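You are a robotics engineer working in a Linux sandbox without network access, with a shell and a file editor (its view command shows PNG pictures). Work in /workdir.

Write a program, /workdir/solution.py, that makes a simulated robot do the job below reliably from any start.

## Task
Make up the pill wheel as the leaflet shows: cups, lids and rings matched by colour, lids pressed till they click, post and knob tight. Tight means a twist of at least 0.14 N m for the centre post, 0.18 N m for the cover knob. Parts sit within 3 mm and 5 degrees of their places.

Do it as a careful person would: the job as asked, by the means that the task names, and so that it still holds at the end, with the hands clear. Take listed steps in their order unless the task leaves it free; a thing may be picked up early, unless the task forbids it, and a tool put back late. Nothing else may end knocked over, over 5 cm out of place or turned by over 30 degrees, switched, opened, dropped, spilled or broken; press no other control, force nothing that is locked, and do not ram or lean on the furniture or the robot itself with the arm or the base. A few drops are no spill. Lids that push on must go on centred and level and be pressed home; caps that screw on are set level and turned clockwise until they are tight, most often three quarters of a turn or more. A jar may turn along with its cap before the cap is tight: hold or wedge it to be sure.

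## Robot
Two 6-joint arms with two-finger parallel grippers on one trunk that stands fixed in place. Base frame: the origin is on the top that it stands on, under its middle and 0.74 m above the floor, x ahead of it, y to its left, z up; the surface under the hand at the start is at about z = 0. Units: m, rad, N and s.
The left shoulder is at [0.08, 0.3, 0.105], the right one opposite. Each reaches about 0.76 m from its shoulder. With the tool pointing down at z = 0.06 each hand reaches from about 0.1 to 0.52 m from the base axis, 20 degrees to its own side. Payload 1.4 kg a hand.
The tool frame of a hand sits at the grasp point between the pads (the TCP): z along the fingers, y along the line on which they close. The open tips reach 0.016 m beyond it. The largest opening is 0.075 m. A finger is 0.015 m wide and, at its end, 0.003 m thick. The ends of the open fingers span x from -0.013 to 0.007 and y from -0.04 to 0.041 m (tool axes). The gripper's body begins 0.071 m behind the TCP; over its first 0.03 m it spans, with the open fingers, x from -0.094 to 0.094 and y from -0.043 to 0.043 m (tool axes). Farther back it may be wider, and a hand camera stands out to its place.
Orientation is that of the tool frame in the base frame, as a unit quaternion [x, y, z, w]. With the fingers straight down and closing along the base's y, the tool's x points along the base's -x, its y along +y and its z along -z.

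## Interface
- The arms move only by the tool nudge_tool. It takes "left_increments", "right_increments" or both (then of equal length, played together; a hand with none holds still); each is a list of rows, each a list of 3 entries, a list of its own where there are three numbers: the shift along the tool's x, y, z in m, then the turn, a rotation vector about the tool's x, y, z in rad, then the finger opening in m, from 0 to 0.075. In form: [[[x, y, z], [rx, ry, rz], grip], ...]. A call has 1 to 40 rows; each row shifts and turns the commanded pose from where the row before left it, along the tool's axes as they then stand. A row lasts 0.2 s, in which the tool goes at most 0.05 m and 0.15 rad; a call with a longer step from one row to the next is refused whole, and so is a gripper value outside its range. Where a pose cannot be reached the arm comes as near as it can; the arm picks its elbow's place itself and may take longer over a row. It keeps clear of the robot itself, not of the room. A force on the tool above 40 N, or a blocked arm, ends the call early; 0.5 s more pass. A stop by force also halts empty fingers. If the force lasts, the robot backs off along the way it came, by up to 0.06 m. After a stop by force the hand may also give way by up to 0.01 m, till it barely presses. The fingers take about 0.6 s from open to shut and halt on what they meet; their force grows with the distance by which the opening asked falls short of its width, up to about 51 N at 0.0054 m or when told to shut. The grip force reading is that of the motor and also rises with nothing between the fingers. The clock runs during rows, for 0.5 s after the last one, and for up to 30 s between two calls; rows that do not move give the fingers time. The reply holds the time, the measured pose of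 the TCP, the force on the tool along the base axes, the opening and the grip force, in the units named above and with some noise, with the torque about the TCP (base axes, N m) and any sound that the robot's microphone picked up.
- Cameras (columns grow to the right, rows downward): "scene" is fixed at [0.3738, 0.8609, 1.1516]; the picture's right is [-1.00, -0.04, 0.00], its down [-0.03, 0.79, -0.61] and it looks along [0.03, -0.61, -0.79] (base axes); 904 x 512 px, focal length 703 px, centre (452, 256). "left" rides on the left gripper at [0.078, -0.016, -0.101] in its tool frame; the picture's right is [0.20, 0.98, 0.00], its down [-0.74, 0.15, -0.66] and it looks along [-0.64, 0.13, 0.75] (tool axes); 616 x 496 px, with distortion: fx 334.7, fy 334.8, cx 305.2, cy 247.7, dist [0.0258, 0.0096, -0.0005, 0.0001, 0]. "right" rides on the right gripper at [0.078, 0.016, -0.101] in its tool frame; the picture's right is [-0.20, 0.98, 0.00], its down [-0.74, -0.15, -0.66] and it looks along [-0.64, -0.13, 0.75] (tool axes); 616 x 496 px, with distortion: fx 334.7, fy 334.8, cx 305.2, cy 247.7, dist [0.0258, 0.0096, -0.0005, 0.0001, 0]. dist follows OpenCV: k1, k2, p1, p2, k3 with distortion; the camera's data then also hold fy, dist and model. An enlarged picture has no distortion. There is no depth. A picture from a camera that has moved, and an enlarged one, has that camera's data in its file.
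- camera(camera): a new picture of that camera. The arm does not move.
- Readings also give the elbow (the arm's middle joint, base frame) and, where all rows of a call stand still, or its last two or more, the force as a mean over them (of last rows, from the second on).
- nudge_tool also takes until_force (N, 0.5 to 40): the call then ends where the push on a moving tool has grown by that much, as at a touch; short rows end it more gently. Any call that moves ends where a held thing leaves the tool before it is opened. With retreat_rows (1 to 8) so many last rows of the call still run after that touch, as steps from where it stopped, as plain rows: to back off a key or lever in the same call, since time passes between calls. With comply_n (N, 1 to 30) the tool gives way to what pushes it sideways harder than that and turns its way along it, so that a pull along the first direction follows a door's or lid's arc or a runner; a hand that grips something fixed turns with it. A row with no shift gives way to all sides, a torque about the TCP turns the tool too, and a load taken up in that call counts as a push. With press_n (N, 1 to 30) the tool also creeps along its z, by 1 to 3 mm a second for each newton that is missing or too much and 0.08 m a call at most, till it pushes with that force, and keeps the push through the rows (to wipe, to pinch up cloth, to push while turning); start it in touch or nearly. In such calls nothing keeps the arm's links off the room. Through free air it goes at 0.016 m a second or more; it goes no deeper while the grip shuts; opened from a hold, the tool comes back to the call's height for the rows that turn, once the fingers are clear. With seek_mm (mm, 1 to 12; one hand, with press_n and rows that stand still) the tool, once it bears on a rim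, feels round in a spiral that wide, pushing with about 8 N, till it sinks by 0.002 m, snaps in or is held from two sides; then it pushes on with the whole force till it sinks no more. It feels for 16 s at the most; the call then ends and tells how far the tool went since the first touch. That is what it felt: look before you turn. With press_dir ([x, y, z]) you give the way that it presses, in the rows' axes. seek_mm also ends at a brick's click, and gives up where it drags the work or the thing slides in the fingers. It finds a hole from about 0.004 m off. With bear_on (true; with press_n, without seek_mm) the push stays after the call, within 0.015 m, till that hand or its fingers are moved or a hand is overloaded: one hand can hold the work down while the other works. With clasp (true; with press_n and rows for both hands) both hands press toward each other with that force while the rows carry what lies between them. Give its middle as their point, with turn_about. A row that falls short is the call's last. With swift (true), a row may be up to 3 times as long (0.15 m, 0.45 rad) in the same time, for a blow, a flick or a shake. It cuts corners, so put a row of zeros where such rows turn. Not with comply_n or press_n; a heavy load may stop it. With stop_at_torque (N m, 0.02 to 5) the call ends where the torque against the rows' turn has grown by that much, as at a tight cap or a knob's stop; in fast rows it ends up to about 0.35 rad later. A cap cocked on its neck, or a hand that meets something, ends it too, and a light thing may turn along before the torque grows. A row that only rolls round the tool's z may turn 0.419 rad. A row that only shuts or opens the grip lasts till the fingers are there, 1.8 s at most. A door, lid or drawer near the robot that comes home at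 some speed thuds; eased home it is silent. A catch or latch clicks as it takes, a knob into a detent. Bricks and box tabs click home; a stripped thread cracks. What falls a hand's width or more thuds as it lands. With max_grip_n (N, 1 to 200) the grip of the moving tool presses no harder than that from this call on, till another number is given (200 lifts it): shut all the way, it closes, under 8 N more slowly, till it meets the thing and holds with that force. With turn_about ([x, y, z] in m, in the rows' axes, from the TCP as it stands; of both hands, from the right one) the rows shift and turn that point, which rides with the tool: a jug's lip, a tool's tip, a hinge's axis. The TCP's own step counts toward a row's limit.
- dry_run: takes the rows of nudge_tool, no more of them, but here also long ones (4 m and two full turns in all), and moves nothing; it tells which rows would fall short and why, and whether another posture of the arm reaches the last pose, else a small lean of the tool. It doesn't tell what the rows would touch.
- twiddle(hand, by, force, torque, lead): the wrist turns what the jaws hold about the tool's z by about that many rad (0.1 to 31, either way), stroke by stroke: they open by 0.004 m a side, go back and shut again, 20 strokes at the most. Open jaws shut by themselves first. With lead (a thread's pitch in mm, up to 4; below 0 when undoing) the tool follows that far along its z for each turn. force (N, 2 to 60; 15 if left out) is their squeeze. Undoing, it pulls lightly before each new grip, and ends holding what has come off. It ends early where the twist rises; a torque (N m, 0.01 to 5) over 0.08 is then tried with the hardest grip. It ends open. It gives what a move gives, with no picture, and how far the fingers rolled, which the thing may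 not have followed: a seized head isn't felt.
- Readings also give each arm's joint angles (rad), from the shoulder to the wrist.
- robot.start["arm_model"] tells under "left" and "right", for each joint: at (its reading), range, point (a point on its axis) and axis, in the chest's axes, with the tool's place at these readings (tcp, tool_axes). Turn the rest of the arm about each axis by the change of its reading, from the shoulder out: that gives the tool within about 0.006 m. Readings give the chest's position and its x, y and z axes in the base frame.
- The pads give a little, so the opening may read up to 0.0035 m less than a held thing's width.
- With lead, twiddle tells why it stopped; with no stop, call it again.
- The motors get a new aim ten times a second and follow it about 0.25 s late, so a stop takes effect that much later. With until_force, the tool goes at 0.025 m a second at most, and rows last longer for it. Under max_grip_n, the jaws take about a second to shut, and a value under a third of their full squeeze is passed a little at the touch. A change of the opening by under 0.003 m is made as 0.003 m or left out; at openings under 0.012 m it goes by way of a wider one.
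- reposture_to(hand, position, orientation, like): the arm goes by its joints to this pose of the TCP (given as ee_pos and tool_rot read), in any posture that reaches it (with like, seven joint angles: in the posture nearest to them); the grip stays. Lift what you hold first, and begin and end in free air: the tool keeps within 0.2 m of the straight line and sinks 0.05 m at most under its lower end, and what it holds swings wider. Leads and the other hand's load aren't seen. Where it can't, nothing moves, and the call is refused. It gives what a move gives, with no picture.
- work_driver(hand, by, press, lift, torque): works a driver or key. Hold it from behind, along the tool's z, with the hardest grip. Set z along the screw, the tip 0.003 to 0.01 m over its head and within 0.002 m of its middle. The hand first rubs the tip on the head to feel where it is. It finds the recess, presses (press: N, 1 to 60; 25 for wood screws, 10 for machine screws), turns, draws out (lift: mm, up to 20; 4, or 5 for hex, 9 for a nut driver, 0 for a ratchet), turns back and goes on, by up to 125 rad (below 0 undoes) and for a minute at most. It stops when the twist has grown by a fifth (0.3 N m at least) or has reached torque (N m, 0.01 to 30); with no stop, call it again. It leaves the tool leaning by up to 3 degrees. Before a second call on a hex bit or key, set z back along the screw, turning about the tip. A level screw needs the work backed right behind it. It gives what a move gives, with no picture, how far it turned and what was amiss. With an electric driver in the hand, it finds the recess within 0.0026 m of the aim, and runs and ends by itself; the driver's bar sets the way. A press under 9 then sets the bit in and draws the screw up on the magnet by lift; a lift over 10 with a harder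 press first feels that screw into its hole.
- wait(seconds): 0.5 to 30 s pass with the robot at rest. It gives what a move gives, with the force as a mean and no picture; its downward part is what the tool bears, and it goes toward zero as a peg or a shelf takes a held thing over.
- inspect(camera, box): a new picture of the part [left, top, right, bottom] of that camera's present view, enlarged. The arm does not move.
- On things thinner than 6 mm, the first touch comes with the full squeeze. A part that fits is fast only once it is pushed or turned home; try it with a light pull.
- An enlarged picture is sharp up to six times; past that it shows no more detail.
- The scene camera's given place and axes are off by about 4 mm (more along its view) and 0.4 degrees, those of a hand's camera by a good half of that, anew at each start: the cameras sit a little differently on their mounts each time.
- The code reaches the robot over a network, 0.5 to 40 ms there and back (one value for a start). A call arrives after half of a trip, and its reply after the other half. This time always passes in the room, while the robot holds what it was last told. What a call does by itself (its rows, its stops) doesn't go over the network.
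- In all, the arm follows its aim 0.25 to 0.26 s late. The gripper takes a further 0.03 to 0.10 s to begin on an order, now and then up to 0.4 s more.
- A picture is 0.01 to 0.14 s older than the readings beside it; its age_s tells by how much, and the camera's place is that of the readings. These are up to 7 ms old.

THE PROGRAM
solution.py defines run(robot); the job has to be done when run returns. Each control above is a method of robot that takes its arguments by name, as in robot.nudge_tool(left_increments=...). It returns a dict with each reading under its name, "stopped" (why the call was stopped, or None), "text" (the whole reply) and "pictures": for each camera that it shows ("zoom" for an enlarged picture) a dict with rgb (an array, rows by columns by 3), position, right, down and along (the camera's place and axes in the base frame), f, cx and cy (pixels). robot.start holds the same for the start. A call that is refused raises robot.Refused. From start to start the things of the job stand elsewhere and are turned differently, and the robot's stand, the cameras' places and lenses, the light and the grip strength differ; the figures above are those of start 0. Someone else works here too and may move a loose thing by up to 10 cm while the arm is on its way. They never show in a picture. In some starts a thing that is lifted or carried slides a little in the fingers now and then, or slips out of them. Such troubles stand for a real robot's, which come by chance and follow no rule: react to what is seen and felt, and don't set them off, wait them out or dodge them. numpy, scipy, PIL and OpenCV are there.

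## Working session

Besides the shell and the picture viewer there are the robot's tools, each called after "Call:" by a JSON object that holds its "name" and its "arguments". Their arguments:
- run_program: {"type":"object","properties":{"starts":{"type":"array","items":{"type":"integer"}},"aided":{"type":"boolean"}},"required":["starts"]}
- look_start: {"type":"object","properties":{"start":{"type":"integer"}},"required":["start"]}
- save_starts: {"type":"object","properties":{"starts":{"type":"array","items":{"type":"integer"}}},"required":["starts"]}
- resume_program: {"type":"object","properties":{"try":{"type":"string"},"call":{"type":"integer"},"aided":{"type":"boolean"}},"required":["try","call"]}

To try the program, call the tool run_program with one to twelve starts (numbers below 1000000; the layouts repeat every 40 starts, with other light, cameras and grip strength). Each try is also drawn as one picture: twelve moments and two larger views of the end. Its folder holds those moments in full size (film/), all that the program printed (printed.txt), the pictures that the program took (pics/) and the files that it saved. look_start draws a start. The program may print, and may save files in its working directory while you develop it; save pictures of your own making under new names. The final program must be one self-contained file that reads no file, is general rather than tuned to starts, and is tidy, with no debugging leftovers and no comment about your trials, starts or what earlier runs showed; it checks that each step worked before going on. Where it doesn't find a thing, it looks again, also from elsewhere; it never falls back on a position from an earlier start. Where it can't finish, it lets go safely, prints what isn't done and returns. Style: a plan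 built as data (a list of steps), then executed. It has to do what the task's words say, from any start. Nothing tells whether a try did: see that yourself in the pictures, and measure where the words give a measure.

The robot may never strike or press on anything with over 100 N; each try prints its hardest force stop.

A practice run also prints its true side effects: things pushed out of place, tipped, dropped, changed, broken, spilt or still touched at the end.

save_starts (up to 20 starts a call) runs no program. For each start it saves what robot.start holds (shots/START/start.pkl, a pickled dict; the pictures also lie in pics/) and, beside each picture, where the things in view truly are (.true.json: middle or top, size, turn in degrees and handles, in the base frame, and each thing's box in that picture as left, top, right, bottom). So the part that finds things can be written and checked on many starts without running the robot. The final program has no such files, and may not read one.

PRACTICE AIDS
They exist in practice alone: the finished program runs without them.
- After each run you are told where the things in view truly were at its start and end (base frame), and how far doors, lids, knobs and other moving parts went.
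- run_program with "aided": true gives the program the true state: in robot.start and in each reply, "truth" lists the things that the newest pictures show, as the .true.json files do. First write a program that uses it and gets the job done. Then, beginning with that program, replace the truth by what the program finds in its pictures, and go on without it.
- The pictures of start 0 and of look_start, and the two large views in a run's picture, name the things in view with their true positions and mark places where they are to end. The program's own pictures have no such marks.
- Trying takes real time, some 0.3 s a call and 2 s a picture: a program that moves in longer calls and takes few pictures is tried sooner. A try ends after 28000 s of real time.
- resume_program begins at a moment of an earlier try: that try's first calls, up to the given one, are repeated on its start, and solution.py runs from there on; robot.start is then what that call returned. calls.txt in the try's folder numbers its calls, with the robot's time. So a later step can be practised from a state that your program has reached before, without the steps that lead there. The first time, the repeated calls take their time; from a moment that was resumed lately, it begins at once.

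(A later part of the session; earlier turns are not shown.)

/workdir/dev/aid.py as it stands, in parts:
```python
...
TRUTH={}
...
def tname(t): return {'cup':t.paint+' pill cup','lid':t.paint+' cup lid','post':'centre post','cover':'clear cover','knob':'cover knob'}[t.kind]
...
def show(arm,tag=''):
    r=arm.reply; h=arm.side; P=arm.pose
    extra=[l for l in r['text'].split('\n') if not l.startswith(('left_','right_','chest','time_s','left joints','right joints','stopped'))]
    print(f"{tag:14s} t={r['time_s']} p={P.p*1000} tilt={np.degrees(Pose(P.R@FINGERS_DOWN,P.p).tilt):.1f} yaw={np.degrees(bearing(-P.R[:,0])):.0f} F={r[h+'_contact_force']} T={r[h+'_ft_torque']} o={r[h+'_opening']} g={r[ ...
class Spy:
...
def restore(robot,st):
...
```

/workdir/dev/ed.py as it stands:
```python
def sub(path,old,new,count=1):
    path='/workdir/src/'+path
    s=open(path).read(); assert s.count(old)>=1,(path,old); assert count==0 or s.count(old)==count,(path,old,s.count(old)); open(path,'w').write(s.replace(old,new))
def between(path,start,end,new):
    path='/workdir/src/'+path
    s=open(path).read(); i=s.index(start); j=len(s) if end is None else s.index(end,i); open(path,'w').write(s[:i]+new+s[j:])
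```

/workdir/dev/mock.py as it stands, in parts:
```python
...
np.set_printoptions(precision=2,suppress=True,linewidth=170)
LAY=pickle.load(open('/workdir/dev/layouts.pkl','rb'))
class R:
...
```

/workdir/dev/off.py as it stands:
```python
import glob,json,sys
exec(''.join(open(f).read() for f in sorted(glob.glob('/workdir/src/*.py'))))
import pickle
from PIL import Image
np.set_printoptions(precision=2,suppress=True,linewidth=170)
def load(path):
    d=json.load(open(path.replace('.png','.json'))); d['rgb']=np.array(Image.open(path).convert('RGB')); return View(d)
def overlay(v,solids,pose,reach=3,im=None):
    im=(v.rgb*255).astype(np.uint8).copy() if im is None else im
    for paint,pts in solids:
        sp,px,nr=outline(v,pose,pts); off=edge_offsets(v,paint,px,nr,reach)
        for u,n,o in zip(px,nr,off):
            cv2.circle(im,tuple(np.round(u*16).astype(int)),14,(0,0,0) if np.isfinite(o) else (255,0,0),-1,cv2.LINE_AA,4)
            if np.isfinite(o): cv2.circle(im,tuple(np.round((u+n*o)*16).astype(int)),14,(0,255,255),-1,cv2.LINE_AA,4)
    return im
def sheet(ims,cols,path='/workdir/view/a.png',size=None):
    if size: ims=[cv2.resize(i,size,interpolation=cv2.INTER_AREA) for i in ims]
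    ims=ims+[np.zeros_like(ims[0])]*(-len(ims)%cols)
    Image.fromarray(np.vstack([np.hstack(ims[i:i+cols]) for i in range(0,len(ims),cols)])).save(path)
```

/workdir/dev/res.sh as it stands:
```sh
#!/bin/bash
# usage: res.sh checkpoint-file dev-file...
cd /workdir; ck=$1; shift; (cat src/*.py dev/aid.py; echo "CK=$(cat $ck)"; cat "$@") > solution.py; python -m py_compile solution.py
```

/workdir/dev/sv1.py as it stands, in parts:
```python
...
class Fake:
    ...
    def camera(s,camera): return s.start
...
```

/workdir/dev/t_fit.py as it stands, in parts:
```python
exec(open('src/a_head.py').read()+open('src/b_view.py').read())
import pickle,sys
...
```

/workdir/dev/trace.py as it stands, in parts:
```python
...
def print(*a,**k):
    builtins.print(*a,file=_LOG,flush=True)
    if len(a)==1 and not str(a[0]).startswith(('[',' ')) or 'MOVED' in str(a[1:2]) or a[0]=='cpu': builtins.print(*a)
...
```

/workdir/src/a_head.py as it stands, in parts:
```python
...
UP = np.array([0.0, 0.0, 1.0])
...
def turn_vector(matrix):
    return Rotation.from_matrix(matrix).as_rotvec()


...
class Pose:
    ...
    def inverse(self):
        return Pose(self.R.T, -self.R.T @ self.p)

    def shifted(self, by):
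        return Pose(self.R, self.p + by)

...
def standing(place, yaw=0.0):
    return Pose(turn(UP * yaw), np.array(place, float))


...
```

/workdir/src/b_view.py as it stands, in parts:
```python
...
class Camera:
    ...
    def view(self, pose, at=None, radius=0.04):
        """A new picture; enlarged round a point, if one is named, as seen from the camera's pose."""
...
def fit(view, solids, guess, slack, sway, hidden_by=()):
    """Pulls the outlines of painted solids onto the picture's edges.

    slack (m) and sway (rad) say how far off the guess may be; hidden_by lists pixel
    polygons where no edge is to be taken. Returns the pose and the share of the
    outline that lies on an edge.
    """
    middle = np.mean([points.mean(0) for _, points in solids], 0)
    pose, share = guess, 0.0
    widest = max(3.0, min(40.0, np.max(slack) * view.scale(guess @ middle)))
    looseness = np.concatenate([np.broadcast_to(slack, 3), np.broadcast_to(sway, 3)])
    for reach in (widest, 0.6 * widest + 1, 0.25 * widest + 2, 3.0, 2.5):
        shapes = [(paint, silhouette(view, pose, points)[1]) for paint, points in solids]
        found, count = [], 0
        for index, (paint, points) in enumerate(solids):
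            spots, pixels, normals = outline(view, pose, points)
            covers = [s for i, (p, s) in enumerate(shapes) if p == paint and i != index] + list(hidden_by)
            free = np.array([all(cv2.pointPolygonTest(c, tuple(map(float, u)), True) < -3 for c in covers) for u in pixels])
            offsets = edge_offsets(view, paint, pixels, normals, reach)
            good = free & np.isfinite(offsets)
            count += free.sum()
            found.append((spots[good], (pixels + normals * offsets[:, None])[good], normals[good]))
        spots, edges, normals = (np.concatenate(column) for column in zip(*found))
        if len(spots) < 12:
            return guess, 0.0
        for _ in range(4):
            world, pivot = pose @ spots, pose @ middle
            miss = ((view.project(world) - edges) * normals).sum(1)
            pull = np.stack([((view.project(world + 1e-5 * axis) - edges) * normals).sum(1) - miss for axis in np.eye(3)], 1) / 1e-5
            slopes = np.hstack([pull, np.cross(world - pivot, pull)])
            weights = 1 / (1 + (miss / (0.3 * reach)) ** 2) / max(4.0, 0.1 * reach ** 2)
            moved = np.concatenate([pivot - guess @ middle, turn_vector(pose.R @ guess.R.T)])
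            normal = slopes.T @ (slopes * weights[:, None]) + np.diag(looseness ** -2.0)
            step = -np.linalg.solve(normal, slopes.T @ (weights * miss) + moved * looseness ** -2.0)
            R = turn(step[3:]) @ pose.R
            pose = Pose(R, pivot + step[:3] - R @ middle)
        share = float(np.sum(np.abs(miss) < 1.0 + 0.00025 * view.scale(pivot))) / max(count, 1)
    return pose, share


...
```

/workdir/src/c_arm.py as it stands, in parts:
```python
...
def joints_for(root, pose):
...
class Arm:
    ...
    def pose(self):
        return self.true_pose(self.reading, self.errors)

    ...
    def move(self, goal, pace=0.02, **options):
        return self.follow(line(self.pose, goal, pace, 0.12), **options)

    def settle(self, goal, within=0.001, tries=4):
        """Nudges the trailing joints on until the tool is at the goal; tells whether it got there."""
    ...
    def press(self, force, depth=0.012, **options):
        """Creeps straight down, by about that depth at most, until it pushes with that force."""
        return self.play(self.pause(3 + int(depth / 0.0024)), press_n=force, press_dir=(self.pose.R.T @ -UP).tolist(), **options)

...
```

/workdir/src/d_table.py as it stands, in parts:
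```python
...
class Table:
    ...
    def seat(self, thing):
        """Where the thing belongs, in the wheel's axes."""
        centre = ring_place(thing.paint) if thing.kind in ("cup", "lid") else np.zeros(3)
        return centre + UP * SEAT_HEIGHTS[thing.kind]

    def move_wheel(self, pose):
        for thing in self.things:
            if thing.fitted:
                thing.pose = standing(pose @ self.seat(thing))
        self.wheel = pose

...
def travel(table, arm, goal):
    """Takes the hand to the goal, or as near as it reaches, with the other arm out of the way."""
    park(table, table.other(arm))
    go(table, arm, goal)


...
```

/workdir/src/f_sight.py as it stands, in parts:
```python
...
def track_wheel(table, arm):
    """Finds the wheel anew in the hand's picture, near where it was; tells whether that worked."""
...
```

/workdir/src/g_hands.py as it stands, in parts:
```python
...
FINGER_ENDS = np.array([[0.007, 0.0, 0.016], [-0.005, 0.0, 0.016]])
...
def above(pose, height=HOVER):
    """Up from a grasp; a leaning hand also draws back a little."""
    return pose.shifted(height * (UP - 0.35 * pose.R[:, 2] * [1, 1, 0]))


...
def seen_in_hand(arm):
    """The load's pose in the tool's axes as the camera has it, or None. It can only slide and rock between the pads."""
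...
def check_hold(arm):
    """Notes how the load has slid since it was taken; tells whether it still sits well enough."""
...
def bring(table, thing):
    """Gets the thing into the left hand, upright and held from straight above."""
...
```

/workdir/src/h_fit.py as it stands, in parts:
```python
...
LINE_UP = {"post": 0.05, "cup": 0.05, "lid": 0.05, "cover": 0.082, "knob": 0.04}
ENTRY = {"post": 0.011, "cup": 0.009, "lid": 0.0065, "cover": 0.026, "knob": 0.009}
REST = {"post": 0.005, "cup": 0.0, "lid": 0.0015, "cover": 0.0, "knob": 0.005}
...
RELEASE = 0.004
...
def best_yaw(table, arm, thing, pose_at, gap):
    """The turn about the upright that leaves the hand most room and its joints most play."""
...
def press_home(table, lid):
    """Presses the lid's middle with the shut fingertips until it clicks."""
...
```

```bash
cd /workdir; cat > dev/an1.py <<'EOF'
import sys; sys.path.insert(0,'dev')
from off import *
np.set_printoptions(precision=1,suppress=True,linewidth=190,formatter={'float':lambda x:'%5.1f'%x})
root=np.array([0.06,0.3,0])
L=json.load(open(f'runs/023_start{sys.argv[1]}/log.json'))
P=lambda p:Pose(np.array(p[0]),np.array(p[1]))
qc=np.array([joints_for(root,P(l['cmd'])) for l in L]); qr=np.array([joints_for(root,P(l['read'])) for l in L])
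pc=np.array([l['cmd'][1] for l in L]); pr=np.array([l['read'][1] for l in L])
for i in range(int(sys.argv[2]),int(sys.argv[3])):
    print('%-5s'%L[i]['tag'],'dcmd',(pc[i]-pc[i-1])*1e3,'dgot',(pr[i]-pr[i-1])*1e3,'| dq',(qc[i]-qc[i-1])[:5]*1e3,'got',(qr[i]-qr[i-1])[:5]*1e3,'off',(qc[i]-qr[i])[:5]*1e3)
EOF
python dev/an1.py 31 98 150
```

```text
first dcmd [  9.2  -0.5   3.4] dgot [ 17.0   3.1   3.2] | dq [ -5.6  41.5 -90.8  26.0  -2.3] got [ -3.1  56.1 -115.5   8.9  -2.7] off [ -0.9   2.9  -2.0  35.9  -3.3]
fix   dcmd [ -7.8  -3.6   0.6] dgot [-13.8  -6.0  -4.9] | dq [ -2.6 -17.7  30.6  14.2   0.3] got [ -2.4 -31.6  78.6   8.5  -3.9] off [ -1.1  16.9 -50.0  41.6   0.9]
fix   dcmd [  6.0   2.4   5.1] dgot [ 11.7   3.8   9.9] | dq [ -0.2  18.3 -56.5   9.8   4.5] got [  0.5  10.9 -61.6 -10.3   1.9] off [ -1.7  24.3 -45.0  61.7   3.5]
fix   dcmd [ -5.9  -1.4  -4.5] dgot [-10.3  -3.5  -9.6] | dq [ -0.6  -0.6  21.2  12.1   2.4] got [ -3.4 -12.5  63.1   3.4   5.4] off [  1.1  36.2 -86.9  70.5   0.4]
fix   dcmd [  4.7   2.1   4.8] dgot [  5.9   3.0   6.4] | dq [  2.8  24.5 -67.2  21.4  -2.9] got [  3.0   4.4 -35.2  -3.7  -1.2] off [  0.9  56.3 -118.9  95.6  -1.3]
wait  dcmd [  0.0   0.0   0.0] dgot [ -0.1  -0.1  -0.4] | dq [  0.0   0.0   0.0   0.0   0.0] got [ -0.1  -2.7   6.5  -3.9   0.0] off [  1.0  59.0 -125.5  99.4  -1.4]
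down  dcmd [ -0.1  -0.0  -3.0] dgot [ -0.3   0.0  -0.7] | dq [ -0.0 -17.8  46.4 -28.6   0.0] got [  0.7   4.6  -5.4   5.1  -1.5] off [  0.3  36.6 -73.6  65.7   0.2]
down  dcmd [ -0.1  -0.0  -3.0] dgot [  1.6  -0.8  -0.7] | dq [ -0.0 -14.5  39.8 -25.3   0.0] got [ -2.7   5.2  -6.5  -0.7   0.0] off [  3.0  16.8 -27.3  41.2   0.1]
down  dcmd [ -0.1  -0.0  -3.0] dgot [ -3.6   0.8  -5.4] | dq [ -0.0 -12.4  35.5 -23.1   0.0] got [  3.7   1.9  19.4   0.9   0.8] off [ -0.7   2.6 -11.2  17.1  -0.7]
first dcmd [ -1.9   1.9   4.7] dgot [  3.1   2.1   4.6] | dq [  5.2  -2.1 -15.9  15.1  -1.1] got [  2.2  -1.8 -16.1  -4.5   0.6] off [  2.3   2.2 -11.0  36.7  -2.4]
fix   dcmd [ -5.0  -0.2   0.2] dgot [ -9.6  -1.7  -1.3] | dq [  3.0  -1.0   1.6  18.9  -1.6] got [  3.2 -20.2  42.2  10.6  -1.6] off [  2.1  21.4 -51.6  45.0  -2.4]
fix   dcmd [  4.6   1.5   1.3] dgot [  4.7   2.1   4.3] | dq [ -0.2  22.4 -47.0  11.5  -0.2] got [ -0.0   6.3 -29.8  -1.2   1.6] off [  2.0  37.4 -68.9  57.6  -4.2]
fix   dcmd [ -0.2  -0.6  -2.9] dgot [ -0.7  -1.5  -3.8] | dq [ -0.2  12.8 -10.9   9.5  -1.7] got [ -1.9   4.5   7.9   0.0  -1.8] off [  3.7  45.7 -87.6  67.2  -4.1]
fix   dcmd [  0.6   0.9   0.8] dgot [  2.1   1.2   1.6] | dq [  1.7  11.1 -24.4  12.3   0.1] got [  1.9   0.7  -8.1  -4.4  -2.0] off [  3.5  56.1 -104.0  83.9  -2.1]
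first dcmd [-12.5   1.7  -1.1] dgot [  0.0   0.0   0.0] | dq [ 10.5 -29.8  62.1   6.4   2.3] got [  0.0   0.0   0.0   0.0   0.0] off [ 14.0  26.3 -41.9  90.3   0.3]
fix   dcmd [-12.6   1.7  -0.6] dgot [-15.3  -0.1  -3.7] | dq [ 10.7 -25.0  51.9  11.7   3.1] got [ 10.1 -31.5  73.4   8.8  -1.5] off [ 14.6  32.8 -63.4  93.2   4.8]
fix   dcmd [  2.9   1.9   2.0] dgot [  2.6   2.6   0.6] | dq [  0.4  12.6 -32.9   8.2   3.4] got [  1.9   7.1 -15.6  -2.3   3.9] off [ 13.1  38.3 -80.6 103.7   4.3]
fix   dcmd [  0.3  -0.7   1.6] dgot [  1.6   0.1   2.4] | dq [ -1.5   4.2 -14.9   9.4  -0.5] got [ -1.0  -0.6  -9.3  -0.3   0.5] off [ 12.7  43.1 -86.3 113.4   3.3]
fix   dcmd [ -1.4  -0.9  -0.6] dgot [ -1.5  -1.2  -1.1] | dq [ -0.4   2.0   0.1   6.9  -0.9] got [ -1.4  -1.7   7.9   2.0  -0.6] off [ 13.6  46.8 -94.1 118.3   3.1]
down  dcmd [ -0.2  -0.1  -3.0] dgot [ -3.0  -0.7  -4.1] | dq [  0.0 -13.4  37.2 -23.8  -0.0] got [  0.3  -0.5  18.8  -0.1   1.0] off [ 13.3  33.9 -75.7  94.6   2.1]
down  dcmd [ -0.2  -0.0  -3.0] dgot [  1.7   1.0   1.2] | dq [  0.0 -11.2  32.9 -21.7  -0.0] got [  1.4   3.2 -11.1  -0.1  -1.5] off [ 11.9  19.5 -31.6  73.0   3.6]
down  dcmd [ -0.2  -0.0  -3.0] dgot [ -2.1  -1.3  -5.0] | dq [  0.0 -10.1  30.7 -20.6  -0.0] got [ -1.7   2.9  16.7  -1.4   1.1] off [ 13.6   6.5 -17.6  53.7   2.5]
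first dcmd [ 23.5  -3.2   8.6] dgot [ 28.7   0.6  11.7] | dq [-20.6  59.5 -150.8  13.7  -2.4] got [-15.6  53.2 -147.0 -13.3  -1.4] off [  8.6  12.9 -21.4  80.7   1.5]
fix   dcmd [ -5.7  -4.1  -1.7] dgot [ -3.1  -3.0  -4.0] | dq [ -4.7  -3.3  14.6  18.2   0.3] got [ -3.8  -4.2  24.1   0.6  -0.3] off [  7.7  13.8 -30.8  98.4   2.1]
fix   dcmd [ -2.4  -1.0   2.1] dgot [ -7.7  -3.9  -0.2] | dq [ -0.8   5.8 -19.2  22.4   0.8] got [ -3.2 -20.3  37.7   9.1   0.2] off [ 10.1  39.8 -87.7 111.7   2.7]
fix   dcmd [  5.3   2.9   1.7] dgot [ 10.1   5.3   6.8] | dq [  2.3  34.1 -72.9  21.3   0.6] got [  4.4  18.7 -62.3  -5.4   0.7] off [  8.0  55.2 -98.3 138.4   2.6]
fix   dcmd [ -5.3  -2.5  -4.2] dgot [ -7.7  -4.7 -10.3] | dq [ -2.0  -4.7  29.3   6.8   0.0] got [ -4.9  -2.9  48.2   5.7  -0.5] off [ 10.9  53.5 -117.2 139.5   3.1]
wait  dcmd [  0.0   0.0   0.0] dgot [  0.0   0.0   0.0] | dq [  0.0   0.0   0.0   0.0   0.0] got [  0.0   0.0   0.0   0.0   0.0] off [ 10.9  53.5 -117.2 139.5   3.1]
first dcmd [-15.7  -2.4   7.5] dgot [-10.5  -2.4   2.0] | dq [  4.8 -62.0  86.4   6.7   1.1] got [  1.0 -38.1  61.2   1.0   1.1] off [ 14.7  29.6 -92.0 145.1   3.1]
fix   dcmd [ -5.4  -0.0   4.8] dgot [ -5.0   0.1   5.2] | dq [  3.7 -15.4   8.7  13.7  -0.3] got [  4.3 -24.1  21.3   3.1  -2.3] off [ 14.1  38.2 -104.5 155.7   5.0]
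fix   dcmd [ -0.8  -0.2  -0.8] dgot [ -0.1  -0.2   0.0] | dq [ -0.7   3.7  -2.4   5.4   1.6] got [ -0.9   2.6  -4.5   3.9  -0.0] off [ 14.3  39.4 -102.4 157.2   6.7]
fix   dcmd [ -0.7  -0.0  -0.8] dgot [ -2.8  -0.5  -2.0] | dq [  0.2   0.7   2.9   1.1   1.7] got [  0.2  -5.3  18.2  -1.1   1.8] off [ 14.2  45.4 -117.8 159.5   6.6]
fix   dcmd [  2.3   0.5   0.9] dgot [  5.9   1.4   5.7] | dq [ -0.1  11.5 -26.0   7.4  -0.2] got [ -1.4   5.4 -34.5  -1.6   1.9] off [ 15.5  51.4 -109.3 168.4   4.5]
down  dcmd [ -0.3  -0.1  -3.0] dgot [ -1.4  -0.8  -2.6] | dq [  0.0 -16.5  43.1 -26.6  -0.0] got [ -0.6  -0.1  11.3  -0.9  -0.5] off [ 16.2  35.0 -77.5 142.7   5.0]
down  dcmd [ -0.3  -0.1  -3.0] dgot [ -4.9  -1.1  -8.1] | dq [  0.0 -13.9  37.9 -24.0  -0.0] got [  1.4   0.9  33.6  -1.9  -1.5] off [ 14.8  20.3 -73.2 120.6   6.5]
down  dcmd [ -0.2  -0.0  -3.0] dgot [ -0.4  -0.7  -3.1] | dq [  0.0 -11.3  33.1 -21.7  -0.0] got [ -1.5  -1.0  15.0  -8.1   1.0] off [ 16.4   9.9 -55.1 106.9   5.5]
first dcmd [ 22.4  15.6   2.9] dgot [ 23.4  14.6   8.0] | dq [ 16.9 107.5 -218.2  36.0  -0.7] got [ 14.6  63.4 -149.5  -5.6   0.5] off [ 18.7  54.0 -123.8 148.5   4.2]
fix   dcmd [ -1.3   0.7  -3.4] dgot [  2.3   2.1  -7.8] | dq [  2.4  22.9 -28.0  22.2  -1.2] got [  2.2  23.9 -11.2  -2.6   1.0] off [ 18.9  53.1 -140.5 173.2   2.0]
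fix   dcmd [ -3.0  -1.2   4.6] dgot [ -1.9   0.1   4.8] | dq [  0.2  16.8 -52.6  42.9  -2.5] got [  2.0  -8.8  -4.0   9.1  -3.6] off [ 17.1  78.7 -189.1 207.1   3.0]
fix   dcmd [ -1.5  -1.4  -0.3] dgot [ -2.0  -1.1  -0.7] | dq [ -1.8  12.6 -22.5  20.6   0.9] got [ -1.4 -11.4  23.9  -6.7   1.0] off [ 16.7 102.7 -235.5 234.4   2.9]
fix   dcmd [  0.6  -0.3   0.2] dgot [ -2.4  -0.7  -1.9] | dq [ -0.4  57.7 -114.8  62.1  -0.1] got [  1.2  -1.5  10.6   3.4  -1.7] off [ 15.0 161.9 -361.0 293.1   4.5]
first dcmd [-17.5 -15.1   6.4] dgot [  0.0   0.0   0.0] | dq [-19.2 -135.6 243.3 -54.3   0.1] got [ -0.1   4.9  -9.0   6.1   0.3] off [ -4.1  21.4 -108.6 232.7   4.3]
fix   dcmd [-17.1 -15.0   7.5] dgot [-20.8 -14.6   6.9] | dq [-20.2 -69.2 105.0  15.6  -2.2] got [-15.9 -82.8 121.7  12.2   0.2] off [ -8.3  35.0 -125.3 236.0   1.8]
fix   dcmd [  2.3  -0.6  -2.8] dgot [  3.9   0.4   1.6] | dq [ -3.1   9.0  -4.3  -4.5   0.6] got [ -2.3   3.6 -13.8  -6.2   2.0] off [ -9.2  40.4 -115.8 237.8   0.3]
fix   dcmd [ -1.8  -1.1  -3.8] dgot [ -0.4  -0.5  -6.0] | dq [ -0.9  -0.4  20.5  -3.6  -1.4] got [ -0.3  15.0  -0.8   4.2  -1.4] off [ -9.8  25.1 -94.5 230.0   0.4]
fix   dcmd [ -0.5  -0.3   2.0] dgot [ -3.6  -2.0  -3.6] | dq [ -0.7  -1.1  -7.1   6.5   0.4] got [ -3.0  -7.0  28.4  -3.6   2.7] off [ -7.4  31.0 -130.1 240.1  -2.0]
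wait  dcmd [  0.0   0.0   0.0] dgot [  0.0   0.1   0.0] | dq [  0.0   0.0   0.0   0.0   0.0] got [  0.2   0.2  -0.4   0.2  -0.0] off [ -7.6  30.8 -129.7 239.9  -1.9]
down  dcmd [ -0.4  -0.1  -3.0] dgot [  1.8   0.3   2.0] | dq [ -0.0 -15.5  40.8 -25.4  -0.0] got [  0.0   0.6  -9.9  -0.5  -1.4] off [ -7.6  14.7 -79.0 215.1  -0.6]
down  dcmd [ -0.4  -0.1  -3.0] dgot [ -0.9  -0.8  -2.0] | dq [ -0.0 -13.8  37.3 -23.5  -0.0] got [ -1.5   1.4   6.4   0.2   1.3] off [ -6.1  -0.4 -48.0 191.4  -1.9]
down  dcmd [ -0.4  -0.1  -3.0] dgot [ -2.3  -0.3  -6.6] | dq [ -0.0 -12.0  33.9 -21.9  -0.0] got [  1.2   4.7  20.4  -4.7  -1.4] off [ -7.4 -17.2 -34.5 174.2  -0.5]
first dcmd [ 16.5  15.2   5.1] dgot [ 17.3  12.8  11.7] | dq [ 21.1  68.3 -157.3  23.1   2.5] got [ 14.4  32.8 -111.4  -5.1   2.3] off [ -0.7  18.2 -80.4 202.5  -0.3]
fix   dcmd [ -2.0   1.9  -4.0] dgot [  1.8   3.7  -4.9] | dq [  5.9  10.0   1.7   6.1  -2.3] got [  6.0  14.0  -4.8  -7.3  -1.3] off [ -0.8  14.2 -74.0 215.9  -1.3]
```

```bash
cd /workdir; sed -i "s/'| dq'/'rot',turn_vector(P(L[i]['read']).R.T@P(L[i]['cmd']).R)*1e3,'| dq'/; s/,'off',(qc\[i\]-qr\[i\])\[:5\]\*1e3//" dev/an1.py; python dev/an1.py 31 1 36; echo; python dev/an1.py 16 1 30; python - <<'EOF'
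import json
L=json.load(open('/workdir/runs/023_start31/log.json')); print(L[5]['q'],L[105]['q'],L[205]['q'])
EOF
```

```text
first dcmd [  0.5   6.6  -3.8] dgot [  0.3   6.5  -1.9] rot [ -2.0  -0.3   2.1] | dq [ 19.4   5.6   7.9 -17.8   1.3] got [ 19.9   1.0   4.9 -14.2   0.7]
fix   dcmd [  0.2   0.1  -1.9] dgot [  0.5   0.0  -1.1] rot [ -2.6   3.7   3.1] | dq [ -0.5   4.5   3.1  -3.6   0.7] got [ -0.5   1.8   2.3  -4.2   0.0]
fix   dcmd [ -0.3   0.1  -0.8] dgot [  0.5   0.1  -0.9] rot [ -3.5   9.6   4.2] | dq [ -0.0   2.6   0.8   0.5   0.7] got [ -0.0   0.1   3.1  -5.2  -0.3]
fix   dcmd [ -0.8  -0.0   0.1] dgot [ -1.4   0.5  -1.9] rot [ -2.3   1.7  -0.7] | dq [ -0.0   2.5  -2.3   5.7   1.0] got [  0.9   8.2   0.8   4.8   2.3]
fix   dcmd [  0.6  -0.5   2.0] dgot [  0.3   0.4   1.0] rot [ -1.4  -4.3  -3.6] | dq [ -0.9  -5.7  -3.1   0.9  -1.4] got [  1.4  -0.3  -4.0   2.3  -0.3]
wait  dcmd [  0.0   0.0   0.0] dgot [  0.0   0.0   0.0] rot [ -1.4  -4.3  -3.6] | dq [  0.0   0.0   0.0   0.0   0.0] got [  0.0   0.0   0.0   0.0   0.0]
down  dcmd [  0.0   0.0  -3.0] dgot [  0.4  -0.2  -1.5] rot [ -1.4  -4.3  -1.7] | dq [  0.0   0.2  11.7 -11.9   0.0] got [ -0.8   1.3   4.5  -5.8  -0.0]
down  dcmd [  0.0   0.0  -3.0] dgot [ -0.7  -0.1  -2.8] rot [  0.9  -5.9  -1.7] | dq [  0.0   0.3  11.6 -11.9   0.0] got [ -0.9  -0.9  12.5  -9.9   2.3]
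down  dcmd [  0.0   0.0  -3.0] dgot [  0.1   0.0  -3.3] rot [  0.9  -5.9  -1.7] | dq [ -0.0   0.5  11.4 -11.8  -0.0] got [ -0.1   0.8  12.2 -13.0  -0.0]
first dcmd [  5.7  -8.3  12.0] dgot [  5.3  -7.3   9.8] rot [ -1.7  -2.3  -4.6] | dq [-29.9   3.6 -52.9  41.8  -3.1] got [-25.3  -0.1 -40.7  29.6  -5.9]
fix   dcmd [  0.5  -1.0   2.2] dgot [  1.0  -1.1   3.4] rot [ -2.6   3.6   0.7] | dq [ -4.5   4.1 -12.6  12.2   2.5] got [ -4.2   0.5 -14.4  11.7   1.7]
fix   dcmd [ -0.6   0.1  -1.2] dgot [ -0.1   0.1  -0.6] rot [ -0.9   5.9  -0.2] | dq [ -0.4   3.5   1.9   0.5   0.8] got [ -1.9   3.1  -0.5   1.1   2.5]
fix   dcmd [ -0.5  -0.0  -0.6] dgot [  0.0   0.0   0.0] rot [  0.5  10.2   0.8] | dq [  1.5   0.4   2.4  -0.6  -1.7] got [  0.4  -1.8   1.7  -1.9  -0.3]
fix   dcmd [ -0.5  -0.0  -0.6] dgot [ -1.1  -0.4  -1.2] rot [  2.7   8.5   1.9] | dq [  1.0   2.2   0.7   1.3  -1.4] got [ -0.7   0.9   4.7   0.3   0.8]
first dcmd [ -0.8   1.6   2.1] dgot [ -0.7   0.7   0.4] rot [  5.3   4.9   2.9] | dq [  6.8  -2.6  -5.6   6.6  -2.2] got [  2.7   0.0  -1.3   3.2   0.3]
fix   dcmd [ -0.1   0.9   1.7] dgot [  0.0   0.8   1.1] rot [  1.7   2.3  -2.0] | dq [  4.1  -2.6  -4.4   3.4  -2.5] got [  5.1  -0.1  -4.4   3.4  -6.2]
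fix   dcmd [ -0.1   0.1   0.6] dgot [  0.6   0.7   1.3] rot [ -0.3   2.0  -1.0] | dq [ -1.0  -2.6   0.1  -0.1   3.7] got [  1.6   1.0  -6.6   3.4   1.7]
fix   dcmd [ -0.7  -0.6  -0.7] dgot [  0.1  -0.2   0.0] rot [ -2.3   1.7   0.1] | dq [ -2.6  -3.6   6.8  -3.5   2.0] got [ -0.7   0.1  -0.2   0.0  -0.0]
fix   dcmd [ -0.8  -0.4  -0.7] dgot [ -0.6  -0.7  -0.1] rot [  2.0   0.3  -2.8] | dq [ -1.9  -3.7   6.9  -3.5   2.0] got [ -5.6  -1.9   2.8   0.3   6.2]
down  dcmd [  0.0  -0.0  -3.0] dgot [ -1.8  -0.8  -2.9] rot [  1.2  -7.9  -0.9] | dq [ -0.0  -0.1  12.1 -11.9  -0.0] got [ -0.1  -0.1  13.1  -4.8  -0.9]
down  dcmd [  0.0   0.0  -3.0] dgot [  0.0  -0.1  -3.7] rot [  0.9  -5.9  -0.9] | dq [ -0.0   0.1  11.8 -11.9  -0.0] got [ -0.2  -1.9  16.4 -16.5  -0.3]
down  dcmd [  0.0   0.0  -3.0] dgot [ -1.2   0.1  -3.1] rot [  1.2  -7.9  -0.9] | dq [ -0.0   0.2  11.7 -11.9  -0.0] got [  1.3  -2.3  15.2 -11.0   0.3]
first dcmd [ -6.9   5.2   8.9] dgot [ -4.5   5.6   7.3] rot [  0.6  -3.9  -1.8] | dq [ 25.5 -27.9  -6.2  24.5  -3.6] got [ 24.6 -22.6  -6.2  15.3  -4.0]
fix   dcmd [ -2.3  -0.4   1.6] dgot [ -2.4  -0.6   2.8] rot [ -0.6   4.0  -2.7] | dq [  0.9  -5.1  -0.3   9.4   0.7] got [  1.0 -12.9   2.3   6.7  -0.7]
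fix   dcmd [  0.1   0.2  -1.1] dgot [ -0.1   0.0  -0.1] rot [ -1.8  11.9  -3.7] | dq [ -0.1   7.7  -2.5   2.7   1.3] got [  0.1  -0.4   0.8  -0.4  -0.0]
fix   dcmd [  0.2   0.2  -1.0] dgot [ -0.4   0.1  -0.9] rot [ -0.6   4.0  -4.6] | dq [ -0.2   8.0  -3.2   3.1   1.3] got [ -0.7  13.0  -7.9  10.6   2.6]
fix   dcmd [  0.6   0.1  -0.1] dgot [  0.2   0.3   0.0] rot [ -1.7  -2.3  -3.6] | dq [  0.6  -4.9   4.6  -7.5  -1.3] got [  2.3  -0.4   0.2  -1.4  -2.3]
wait  dcmd [  0.0   0.0   0.0] dgot [ -0.1   0.0   0.1] rot [  0.3  -2.0  -3.6] | dq [  0.0   0.0   0.0   0.0   0.0] got [ -1.0  -0.7   0.3   0.1   2.0]
first dcmd [  4.1   0.2  -3.1] dgot [  3.5  -0.2  -2.1] rot [  2.3  -1.7  -4.5] | dq [ -3.2   9.7   0.4 -16.0  -1.0] got [ -5.1   6.7  -0.1 -12.8   1.0]
fix   dcmd [  0.6   0.4  -1.0] dgot [  0.9   0.9  -0.1] rot [  3.6   2.6  -5.4] | dq [  1.9   3.0   0.5  -3.2  -2.0] got [  2.3   0.7  -1.1  -3.6  -0.7]
fix   dcmd [ -0.3  -0.5  -0.9] dgot [ -0.1  -0.4  -1.1] rot [  4.0   0.6  -6.3] | dq [ -0.4   2.3   1.5   0.4  -1.3] got [ -0.6   4.9   0.0   1.3  -1.0]
fix   dcmd [ -0.2  -0.1   0.2] dgot [  0.0   0.0   0.0] rot [  4.3  -1.4  -7.3] | dq [  0.2  -2.6   1.5  -1.0  -0.3] got [  0.0   0.0   0.0   0.0   0.0]
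fix   dcmd [ -0.2  -0.1   0.2] dgot [ -0.4  -0.1  -0.5] rot [  0.6  -4.0  -6.2] | dq [  0.2  -2.6   1.5  -1.0  -0.3] got [  2.6  -1.0   3.2  -1.5  -3.9]
down  dcmd [  0.0   0.0  -3.0] dgot [  0.3   0.1  -3.0] rot [  0.6  -4.0  -4.0] | dq [ -0.0   0.2  11.7 -11.9   0.0] got [  0.3   1.3  10.5 -11.8  -0.0]
down  dcmd [  0.0   0.0  -3.0] dgot [ -0.7  -0.1  -3.1] rot [  0.6  -4.0  -4.0] | dq [ -0.0   0.3  11.6 -11.9   0.0] got [  0.4  -2.4  15.0 -12.6   0.0]

first dcmd [  0.4   4.7  -4.7] dgot [  0.5   3.2  -4.4] rot [ -0.9   5.9   2.1] | dq [ 13.7  12.1   6.0 -12.3   1.0] got [  9.1  10.9   6.4 -11.3   0.9]
fix   dcmd [ -0.1   1.5  -0.3] dgot [ -0.3   1.1  -0.4] rot [ -0.3   2.0   5.1] | dq [  4.5   1.4  -0.5  -0.9   0.0] got [  3.7   3.8  -2.0   2.1   0.7]
fix   dcmd [  0.2   0.4   0.1] dgot [  0.0   0.1   0.1] rot [  0.3  -2.0   2.2] | dq [  0.8  -2.4   1.5  -3.0  -0.7] got [ -0.6   0.1  -0.5   0.4   0.0]
fix   dcmd [  0.2   0.3   0.0] dgot [  0.9   0.5   0.0] rot [  0.6  -4.0  -0.7] | dq [  1.4  -2.5   2.0  -3.4  -0.7] got [  0.8   2.0  -2.6  -1.4  -0.3]
fix   dcmd [ -0.7  -0.2   0.0] dgot [ -0.9  -0.1  -1.2] rot [  0.9  -5.9  -1.7] | dq [  0.6  -4.6   4.7  -2.1  -0.3] got [  0.9  -3.3   8.5  -5.2  -0.0]
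wait  dcmd [  0.0   0.0   0.0] dgot [  0.0   0.0   0.0] rot [  0.9  -5.9  -1.7] | dq [  0.0   0.0   0.0   0.0   0.0] got [  0.0   0.0   0.0   0.0   0.0]
down  dcmd [  0.0   0.0  -3.0] dgot [  0.4   0.0  -2.0] rot [  0.9  -5.9  -1.7] | dq [ -0.0   0.2  11.7 -11.9   0.0] got [ -0.4   1.6   6.2  -7.7  -0.0]
down  dcmd [  0.0   0.0  -3.0] dgot [ -0.4   0.1  -3.0] rot [  0.9  -5.9   0.3] | dq [ -0.0   0.3  11.5 -11.9   0.0] got [  1.0  -1.1  13.1 -12.0   0.0]
down  dcmd [  0.0   0.0  -3.0] dgot [ -0.3   0.0  -3.2] rot [  1.2  -7.9   0.3] | dq [ -0.0   0.5  11.4 -11.8   0.0] got [  0.1   1.2  11.7 -10.9   0.3]
first dcmd [  5.6  -7.9  12.8] dgot [  5.3  -5.9  12.3] rot [  2.3  -1.7  -0.6] | dq [-30.4   7.0 -59.3  48.4  -0.4] got [-24.4   2.3 -53.2  40.7   0.5]
fix   dcmd [  0.5  -2.0   0.5] dgot [  0.5  -2.2   1.0] rot [  3.4   4.6  -1.5] | dq [ -6.0   5.2  -6.7   7.7  -1.1] got [ -7.4  -0.5  -3.4   3.9   0.0]
fix   dcmd [ -0.1   0.2  -0.5] dgot [  0.7  -0.1  -0.7] rot [  3.7   2.6  -2.5] | dq [  1.4   5.7  -3.3   3.8  -1.2] got [ -0.5   9.9  -7.0   5.3  -0.9]
fix   dcmd [ -0.8   0.3   0.2] dgot [  0.0   0.0   0.0] rot [  4.0   0.6  -3.4] | dq [  1.9  -4.2   3.7  -1.5  -0.3] got [  0.0   0.0   0.0   0.0   0.0]
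fix   dcmd [ -0.8   0.3   0.2] dgot [  0.0   0.3   0.2] rot [  4.0   0.6  -0.1] | dq [  1.9  -4.2   3.7  -1.5  -0.3] got [  1.7  -1.5   0.6  -1.0  -0.3]
first dcmd [ -2.2   1.2   1.5] dgot [ -2.5   0.4   1.0] rot [  4.3  -1.4   3.2] | dq [  5.3  -6.7   1.6   5.1   0.0] got [  3.5  -6.9   4.1   4.7   0.3]
fix   dcmd [  0.3   0.8   0.5] dgot [ -1.0   0.2   0.2] rot [  4.3  -1.4  -3.6] | dq [  1.8   0.2  -2.5   0.3  -0.3] got [  0.3  -5.2   4.7  -1.5  -0.3]
fix   dcmd [  1.3   0.6   0.3] dgot [  0.6   0.3   0.9] rot [  2.0   0.3  -2.6] | dq [  1.5   5.4  -7.2   1.8  -0.0] got [  2.8   1.0  -5.0   2.3  -2.3]
fix   dcmd [  0.7   0.3  -0.6] dgot [  1.8   0.7  -0.4] rot [ -0.6   4.0   0.4] | dq [ -1.2   4.4  -2.2  -0.5   2.3] got [  0.9   5.5  -4.9  -2.6  -0.3]
fix   dcmd [ -1.1  -0.4  -0.2] dgot [ -0.5  -0.4   0.2] rot [ -0.9   5.9   1.5] | dq [ -2.1  -1.2   2.8   2.1   2.6] got [ -2.3  -0.7   0.3   2.1   2.3]
down  dcmd [ -0.0  -0.0  -3.0] dgot [ -1.3   0.0  -2.2] rot [  0.0   0.0  -0.5] | dq [  0.0  -0.2  12.1 -11.9   0.0] got [  0.5   0.6   9.1  -3.8   0.9]
down  dcmd [  0.0  -0.0  -3.0] dgot [  1.0   0.6  -2.5] rot [ -0.6   4.0   1.5] | dq [ -0.0   0.0  11.9 -11.9  -0.0] got [  1.5   0.7   8.5 -13.1  -0.6]
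down  dcmd [ -0.0  -0.0  -3.0] dgot [ -0.4  -0.3  -3.3] rot [ -0.3   2.0   1.5] | dq [  0.0   0.1  11.8 -11.9   0.0] got [ -0.7   0.1  13.3 -11.4   0.3]
first dcmd [ -9.5   3.8   7.5] dgot [ -7.1   4.5   4.7] rot [  2.3  -1.7   2.5] | dq [ 21.7 -32.0   5.6  24.5  -0.2] got [ 20.1 -19.3   3.2  17.7   2.3]
fix   dcmd [ -2.4  -0.7   2.8] dgot [ -2.9  -0.3   3.5] rot [ -0.3   2.0  -0.4] | dq [  1.7 -12.7   2.3   6.8  -2.6] got [  4.4 -17.4   3.9   6.2  -5.3]
fix   dcmd [  0.5  -0.4  -0.7] dgot [  0.1  -0.6  -0.2] rot [  1.1   6.2  -1.3] | dq [ -2.9   4.6  -1.4   0.4   2.6] got [ -4.0  -1.0   1.7  -1.4   4.0]
fix   dcmd [  0.4   0.2  -0.5] dgot [ -0.8   0.2  -0.3] rot [ -0.6   4.0   1.7] | dq [  1.1   5.5  -3.1   1.8  -1.3] got [  3.7   3.3  -1.3   4.5  -3.0]
fix   dcmd [  1.2  -0.0  -0.2] dgot [ -0.2  -0.6  -0.1] rot [ -1.6  -2.3   2.7] | dq [ -2.7   2.2  -1.8  -2.7   1.6] got [ -2.4   2.2  -1.2   3.0   0.7]
wait  dcmd [  0.0   0.0   0.0] dgot [  0.0   0.0   0.0] rot [ -1.6  -2.3   2.7] | dq [  0.0   0.0   0.0   0.0   0.0] got [  0.0   0.0   0.0   0.0   0.0]
first dcmd [  5.0   1.0  -3.0] dgot [  3.4   0.3  -2.2] rot [  2.9  -5.6   1.8] | dq [ -2.7  13.6  -4.4 -15.5   1.0] got [ -6.0   9.9  -2.7 -10.2   5.6]
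[-0.318, 0.117, 0.0, 1.703, 1.326, 1.573, -0.023] [-0.291, 0.829, 0.0, 0.614, 1.504, 1.573, 0.005] [-0.504, 0.407, 0.0, 1.323, 1.415, 1.569, 1.393]
```

```bash
cd /workdir; cat > /tmp/e3.py <<'EOF'
import sys; sys.path.insert(0,'/workdir/dev')
from ed import *
sub('b_view.py','''            count += free.sum()
''','''            count += np.sum(free & ((pixels > 0) & (pixels < view.size)).all(1))
''')
sub('b_view.py','''/ max(count, 1)''','''/ max(count, 16 * len(solids), 48)''')
sub('b_view.py','''    outline that lies on an edge.''','''    outline in view that lies on an edge.''')
EOF
python /tmp/e3.py; cat > dev/e13.py <<'EOF'
def probe(robot,table,thing,offsets,force=3):
    arm=table.left; entry,rest=ENTRY[thing.kind],REST[thing.kind]
    def over(height,yaw,off=(0,0)):
        p=standing(table.wheel@(table.seat(thing)+UP*height),yaw)@arm.hold.inverse(); return p.shifted(p.R@[off[0]/1000,off[1]/1000,0])
    def rel(): return arm.pose.R.T@((arm.pose@arm.hold).p-table.wheel@table.seat(thing))*[1000,1000,-1000]
    yaw=best_yaw(table,arm,thing,lambda y:over(rest,y),thing.width+2*RELEASE)
    travel(table,arm,over(LINE_UP[thing.kind],yaw)); track_wheel(table,arm); check_hold(arm); first=arm.hold_as_seen
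    for off in offsets:
        arm.settle(over(entry+0.008,yaw,off),0.0012,tries=3); track_wheel(table,arm)
        arm.settle(over(entry+0.003,yaw,off),0.0006,tries=6); a=rel()
        arm.press(force,entry+0.003); b=rel(); F=arm.reply['left_contact_force']; w=table.wheel
        ok=track_wheel(table,arm); c=rel(); t=TRUTH.get(tname(thing))
        s=seen_in_hand(arm); d=None if s is None or first is None else ((s.p-first.p)*1000,np.degrees(turn_vector(s.R@first.R.T)[1]).round(1))
        print(off,'before',a,'enc',b,'cam',c,ok,'F',F,'slid',d,'truth',t and (t['centre'][2],t['foot_top_z'],t['tilt']),'click' if arm.clicked else '')
        table.move_wheel(w); arm.move(above(arm.pose,0.012))
        if arm.clicked: break
def run(robot):
    robot=Spy(robot); table=restore(robot,CK); arm=table.left
    play=arm.play
    def p2(rows,**o):
        r=play(rows,**o); robot.camera(camera='left'); show(arm,str(o.get('press_n',''))); c=TRUTH['pink pill cup']; print('     cup',c['centre'],c['tilt'],'tip',(arm.pose@FINGER_ENDS.mean(0)-table.lids['pink'].pose.p)*1000); return r
    arm.play=p2; press_home(table,table.lids['pink']); arm.play=play
    lid=table.lids['purple']; bring(table,lid); arm.clicked=False
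    probe(robot,table,lid,[(0,0),(0,0),(1,0),(-1,0),(2,0),(-2,0),(3,0),(-3,0),(0,1),(0,-1),(0,2),(0,-2),(0,3),(0,-3),(4,0),(0,0)])
EOF
dev/res.sh runs/022_start3/ck_pink_lid.txt dev/e13.py; cut -c1-12 runs/022_start3/ck_pink_lid.txt
```

```text
{'n': 397, '
```

Call:
{"name": "resume_program", "arguments": {"try": "022_start3", "call": 397, "aided": true}}

```text
start 3: the program ran to its end; ended at 813 s after 229 calls; force stops 0; side effects: pills purple lid is still touched; picture: runs/024_start3/film.png
truly, at the start (base frame, m): pill wheel base middle [0.292, 0.056, 0.013], turned -139.0 degrees; red pill cup middle [0.436, 0.129, 0.014], turned -83.0 degrees; yellow pill cup middle [0.57, 0.329, 0.014], turned -124.0 degrees; green pill cup middle [0.408, 0.303, 0.014], turned 63.0 degrees; blue pill cup middle [0.367, 0.2, 0.014], turned -16.0 degrees; purple pill cup middle [0.491, 0.232, 0.014], turned -29.0 degrees; pink pill cup middle [0.499, 0.305, 0.014], turned 51.0 degrees; clear cover middle [0.64, 0.148, 0.029], turned -161.0 degrees; red cup lid middle [-0.042, -0.098, 0.006], turned 83.0 degrees; orange cup lid middle [0.192, -0.171, 0.006], turned -180.0 degrees; yellow cup lid middle [0.064, -0.086, 0.006], turned 157.0 degrees; green cup lid middle [0.0, -0.178, 0.006], turned -153.0 degrees; blue cup lid middle [-0.036, -0.266, 0.006], turned 112.0 degrees; purple cup lid middle [0.139, -0.202, 0.006], turned 136.0 degrees; pink cup lid middle [0.119, -0.034, 0.006], turned 143.0 degrees; centre post middle [0.248, -0.121, 0.013], turned -48.0 degrees
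truly, at the end (base frame, m): pill wheel base middle [0.288, 0.051, 0.013], turned -147.0 degrees; red pill cup middle [0.257, 0.099, 0.028], turned -53.0 degrees; orange pill cup middle [0.306, 0.107, 0.028], turned 34.0 degrees; yellow pill cup middle [0.343, 0.071, 0.028], turned 97.0 degrees; green pill cup middle [0.338, 0.021, 0.028], turned 23.0 degrees; blue pill cup middle [0.296, -0.007, 0.028], turned -46.0 degrees; purple pill cup middle [0.248, 0.009, 0.028], turned -70.0 degrees; pink pill cup middle [0.23, 0.057, 0.028], turned -22.0 degrees; clear cover middle [0.64, 0.148, 0.029], turned -161.0 degrees; red cup lid middle [-0.042, -0.098, 0.006], turned 83.0 degrees; orange cup lid middle [0.192, -0.171, 0.006], turned -180.0 degrees; yellow cup lid middle [0.064, -0.086, 0.006], turned 157.0 degrees; green cup lid middle [0.0, -0.178, 0.006], turned -153.0 degrees; blue cup lid middle [-0.036, -0.266, 0.006], turned 112.0 degrees; purple cup lid middle [0.249, 0.008, 0.049], turned -139.0 degrees; pink cup lid middle [0.23, 0.057, 0.042], turned 162.0 degrees
tilt=0.1 yaw=-50 F=[-0.9, 0.7, -1.3] T=[-0.02, -0.01, 0.03] o=0.0 g=34.4  
     cup [0.23, 0.057, 0.028] 0 tip [ 1.02 -0.03 20.82]
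(0, 0) before [0.01 0.1  9.16] enc [-0.76 -0.12  1.67] cam [-0.16 -0.13  2.5 ] True F [-1.5, 1.8, 3.7] slid None truth (0.043, [0.037, 0.048], 1) 
(0, 0) before [-0.3   0.35  9.88] enc [-0.6  -0.06  5.16] cam [-0.    0.18  5.34] True F [0.8, -1.4, 2.7] slid None truth (0.046, [0.04, 0.051], 1) 
(1, 0) before [0.93 0.45 8.9 ] enc [-0.97 -0.29  2.82] cam [-0.63  0.28  3.14] True F [0.0, -1.8, 2.3] slid None truth (0.043, [0.038, 0.049], 1) 
(-1, 0) before [-1.34  0.39  8.89] enc [-1.2  -0.13  2.69] cam [-0.55  0.34  2.82] True F [0.8, -0.2, 3.1] slid None truth (0.043, [0.037, 0.049], 2) 
(2, 0) before [ 1.97  0.5  10.13] enc [ 0.94 -0.42  2.07] cam [1.21 0.29 2.58] True F [0.1, 0.0, 3.5] slid None truth (0.043, [0.037, 0.049], 1) 
(-2, 0) before [-1.96 -0.19 10.37] enc [-2.46  0.58  3.94] cam [-1.48  0.27  4.66] True F [0.1, 0.2, 4.2] slid None truth (0.045, [0.037, 0.053], 9) 
(3, 0) before [2.53 0.35 9.65] enc [2.57 0.2  2.73] cam [ 2.28 -0.05  2.75] True F [-0.4, -0.4, 2.3] slid None truth (0.043, [0.037, 0.049], 2) 
(-3, 0) before [-3.14  0.21 10.16] enc [-4.35  0.33  5.78] cam [-3.18  0.31  6.5 ] True F [0.3, -1.1, 4.5] slid None truth (0.047, [0.041, 0.053], 1) 
(0, 1) before [-0.34  1.94  7.89] enc [-0.52 -0.8   1.67] cam [0.68 0.2  2.92] True F [2.2, -3.4, 4.6] slid None truth (0.043, [0.037, 0.049], 2) 
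(0, -1) before [-0.53 -0.58  9.79] enc [ 0.09 -0.19  2.5 ] cam [0.6  0.21 3.  ] True F [0.2, -0.7, 3.3] slid None truth (0.044, [0.037, 0.051], 5) 
(0, 2) before [-0.79  1.73  9.06] enc [-1.89  1.62  5.22] cam [-1.41  1.72  5.57] True F [0.5, -2.3, 5.4] slid None truth (0.046, [0.039, 0.054], 6) 
(0, -2) before [-0.09 -2.01  8.58] enc [-1.01 -1.22  6.14] cam [-1.09 -2.48  6.85] True F [1.4, -1.0, 5.7] slid None truth (0.048, [0.041, 0.055], 5) 
(0, 3) before [0.72 3.04 9.8 ] enc [-1.79  2.59  5.51] cam [-1.25  2.61  5.89] True F [1.3, -3.2, 5.8] slid None truth (0.047, [0.04, 0.054], 5) 
(0, -3) before [-0.03 -2.85  8.76] enc [-0.56 -3.12  6.8 ] cam [-0.24 -4.16  7.31] True F [0.8, -1.4, 3.3] slid None truth (0.048, [0.042, 0.055], 3) 
(4, 0) before [3.7  0.14 8.98] enc [ 0.93 -0.2   2.38] cam [0.95 0.5  2.11] True F [0.4, -1.3, 3.2] slid None truth (0.043, [0.037, 0.049], 3) 
(0, 0) before [-0.02  0.2   9.52] enc [-0.55 -0.7   2.07] cam [0.11 0.1  2.23] True F [0.7, -1.0, 2.4] slid None truth (0.043, [0.037, 0.05], 3)
```

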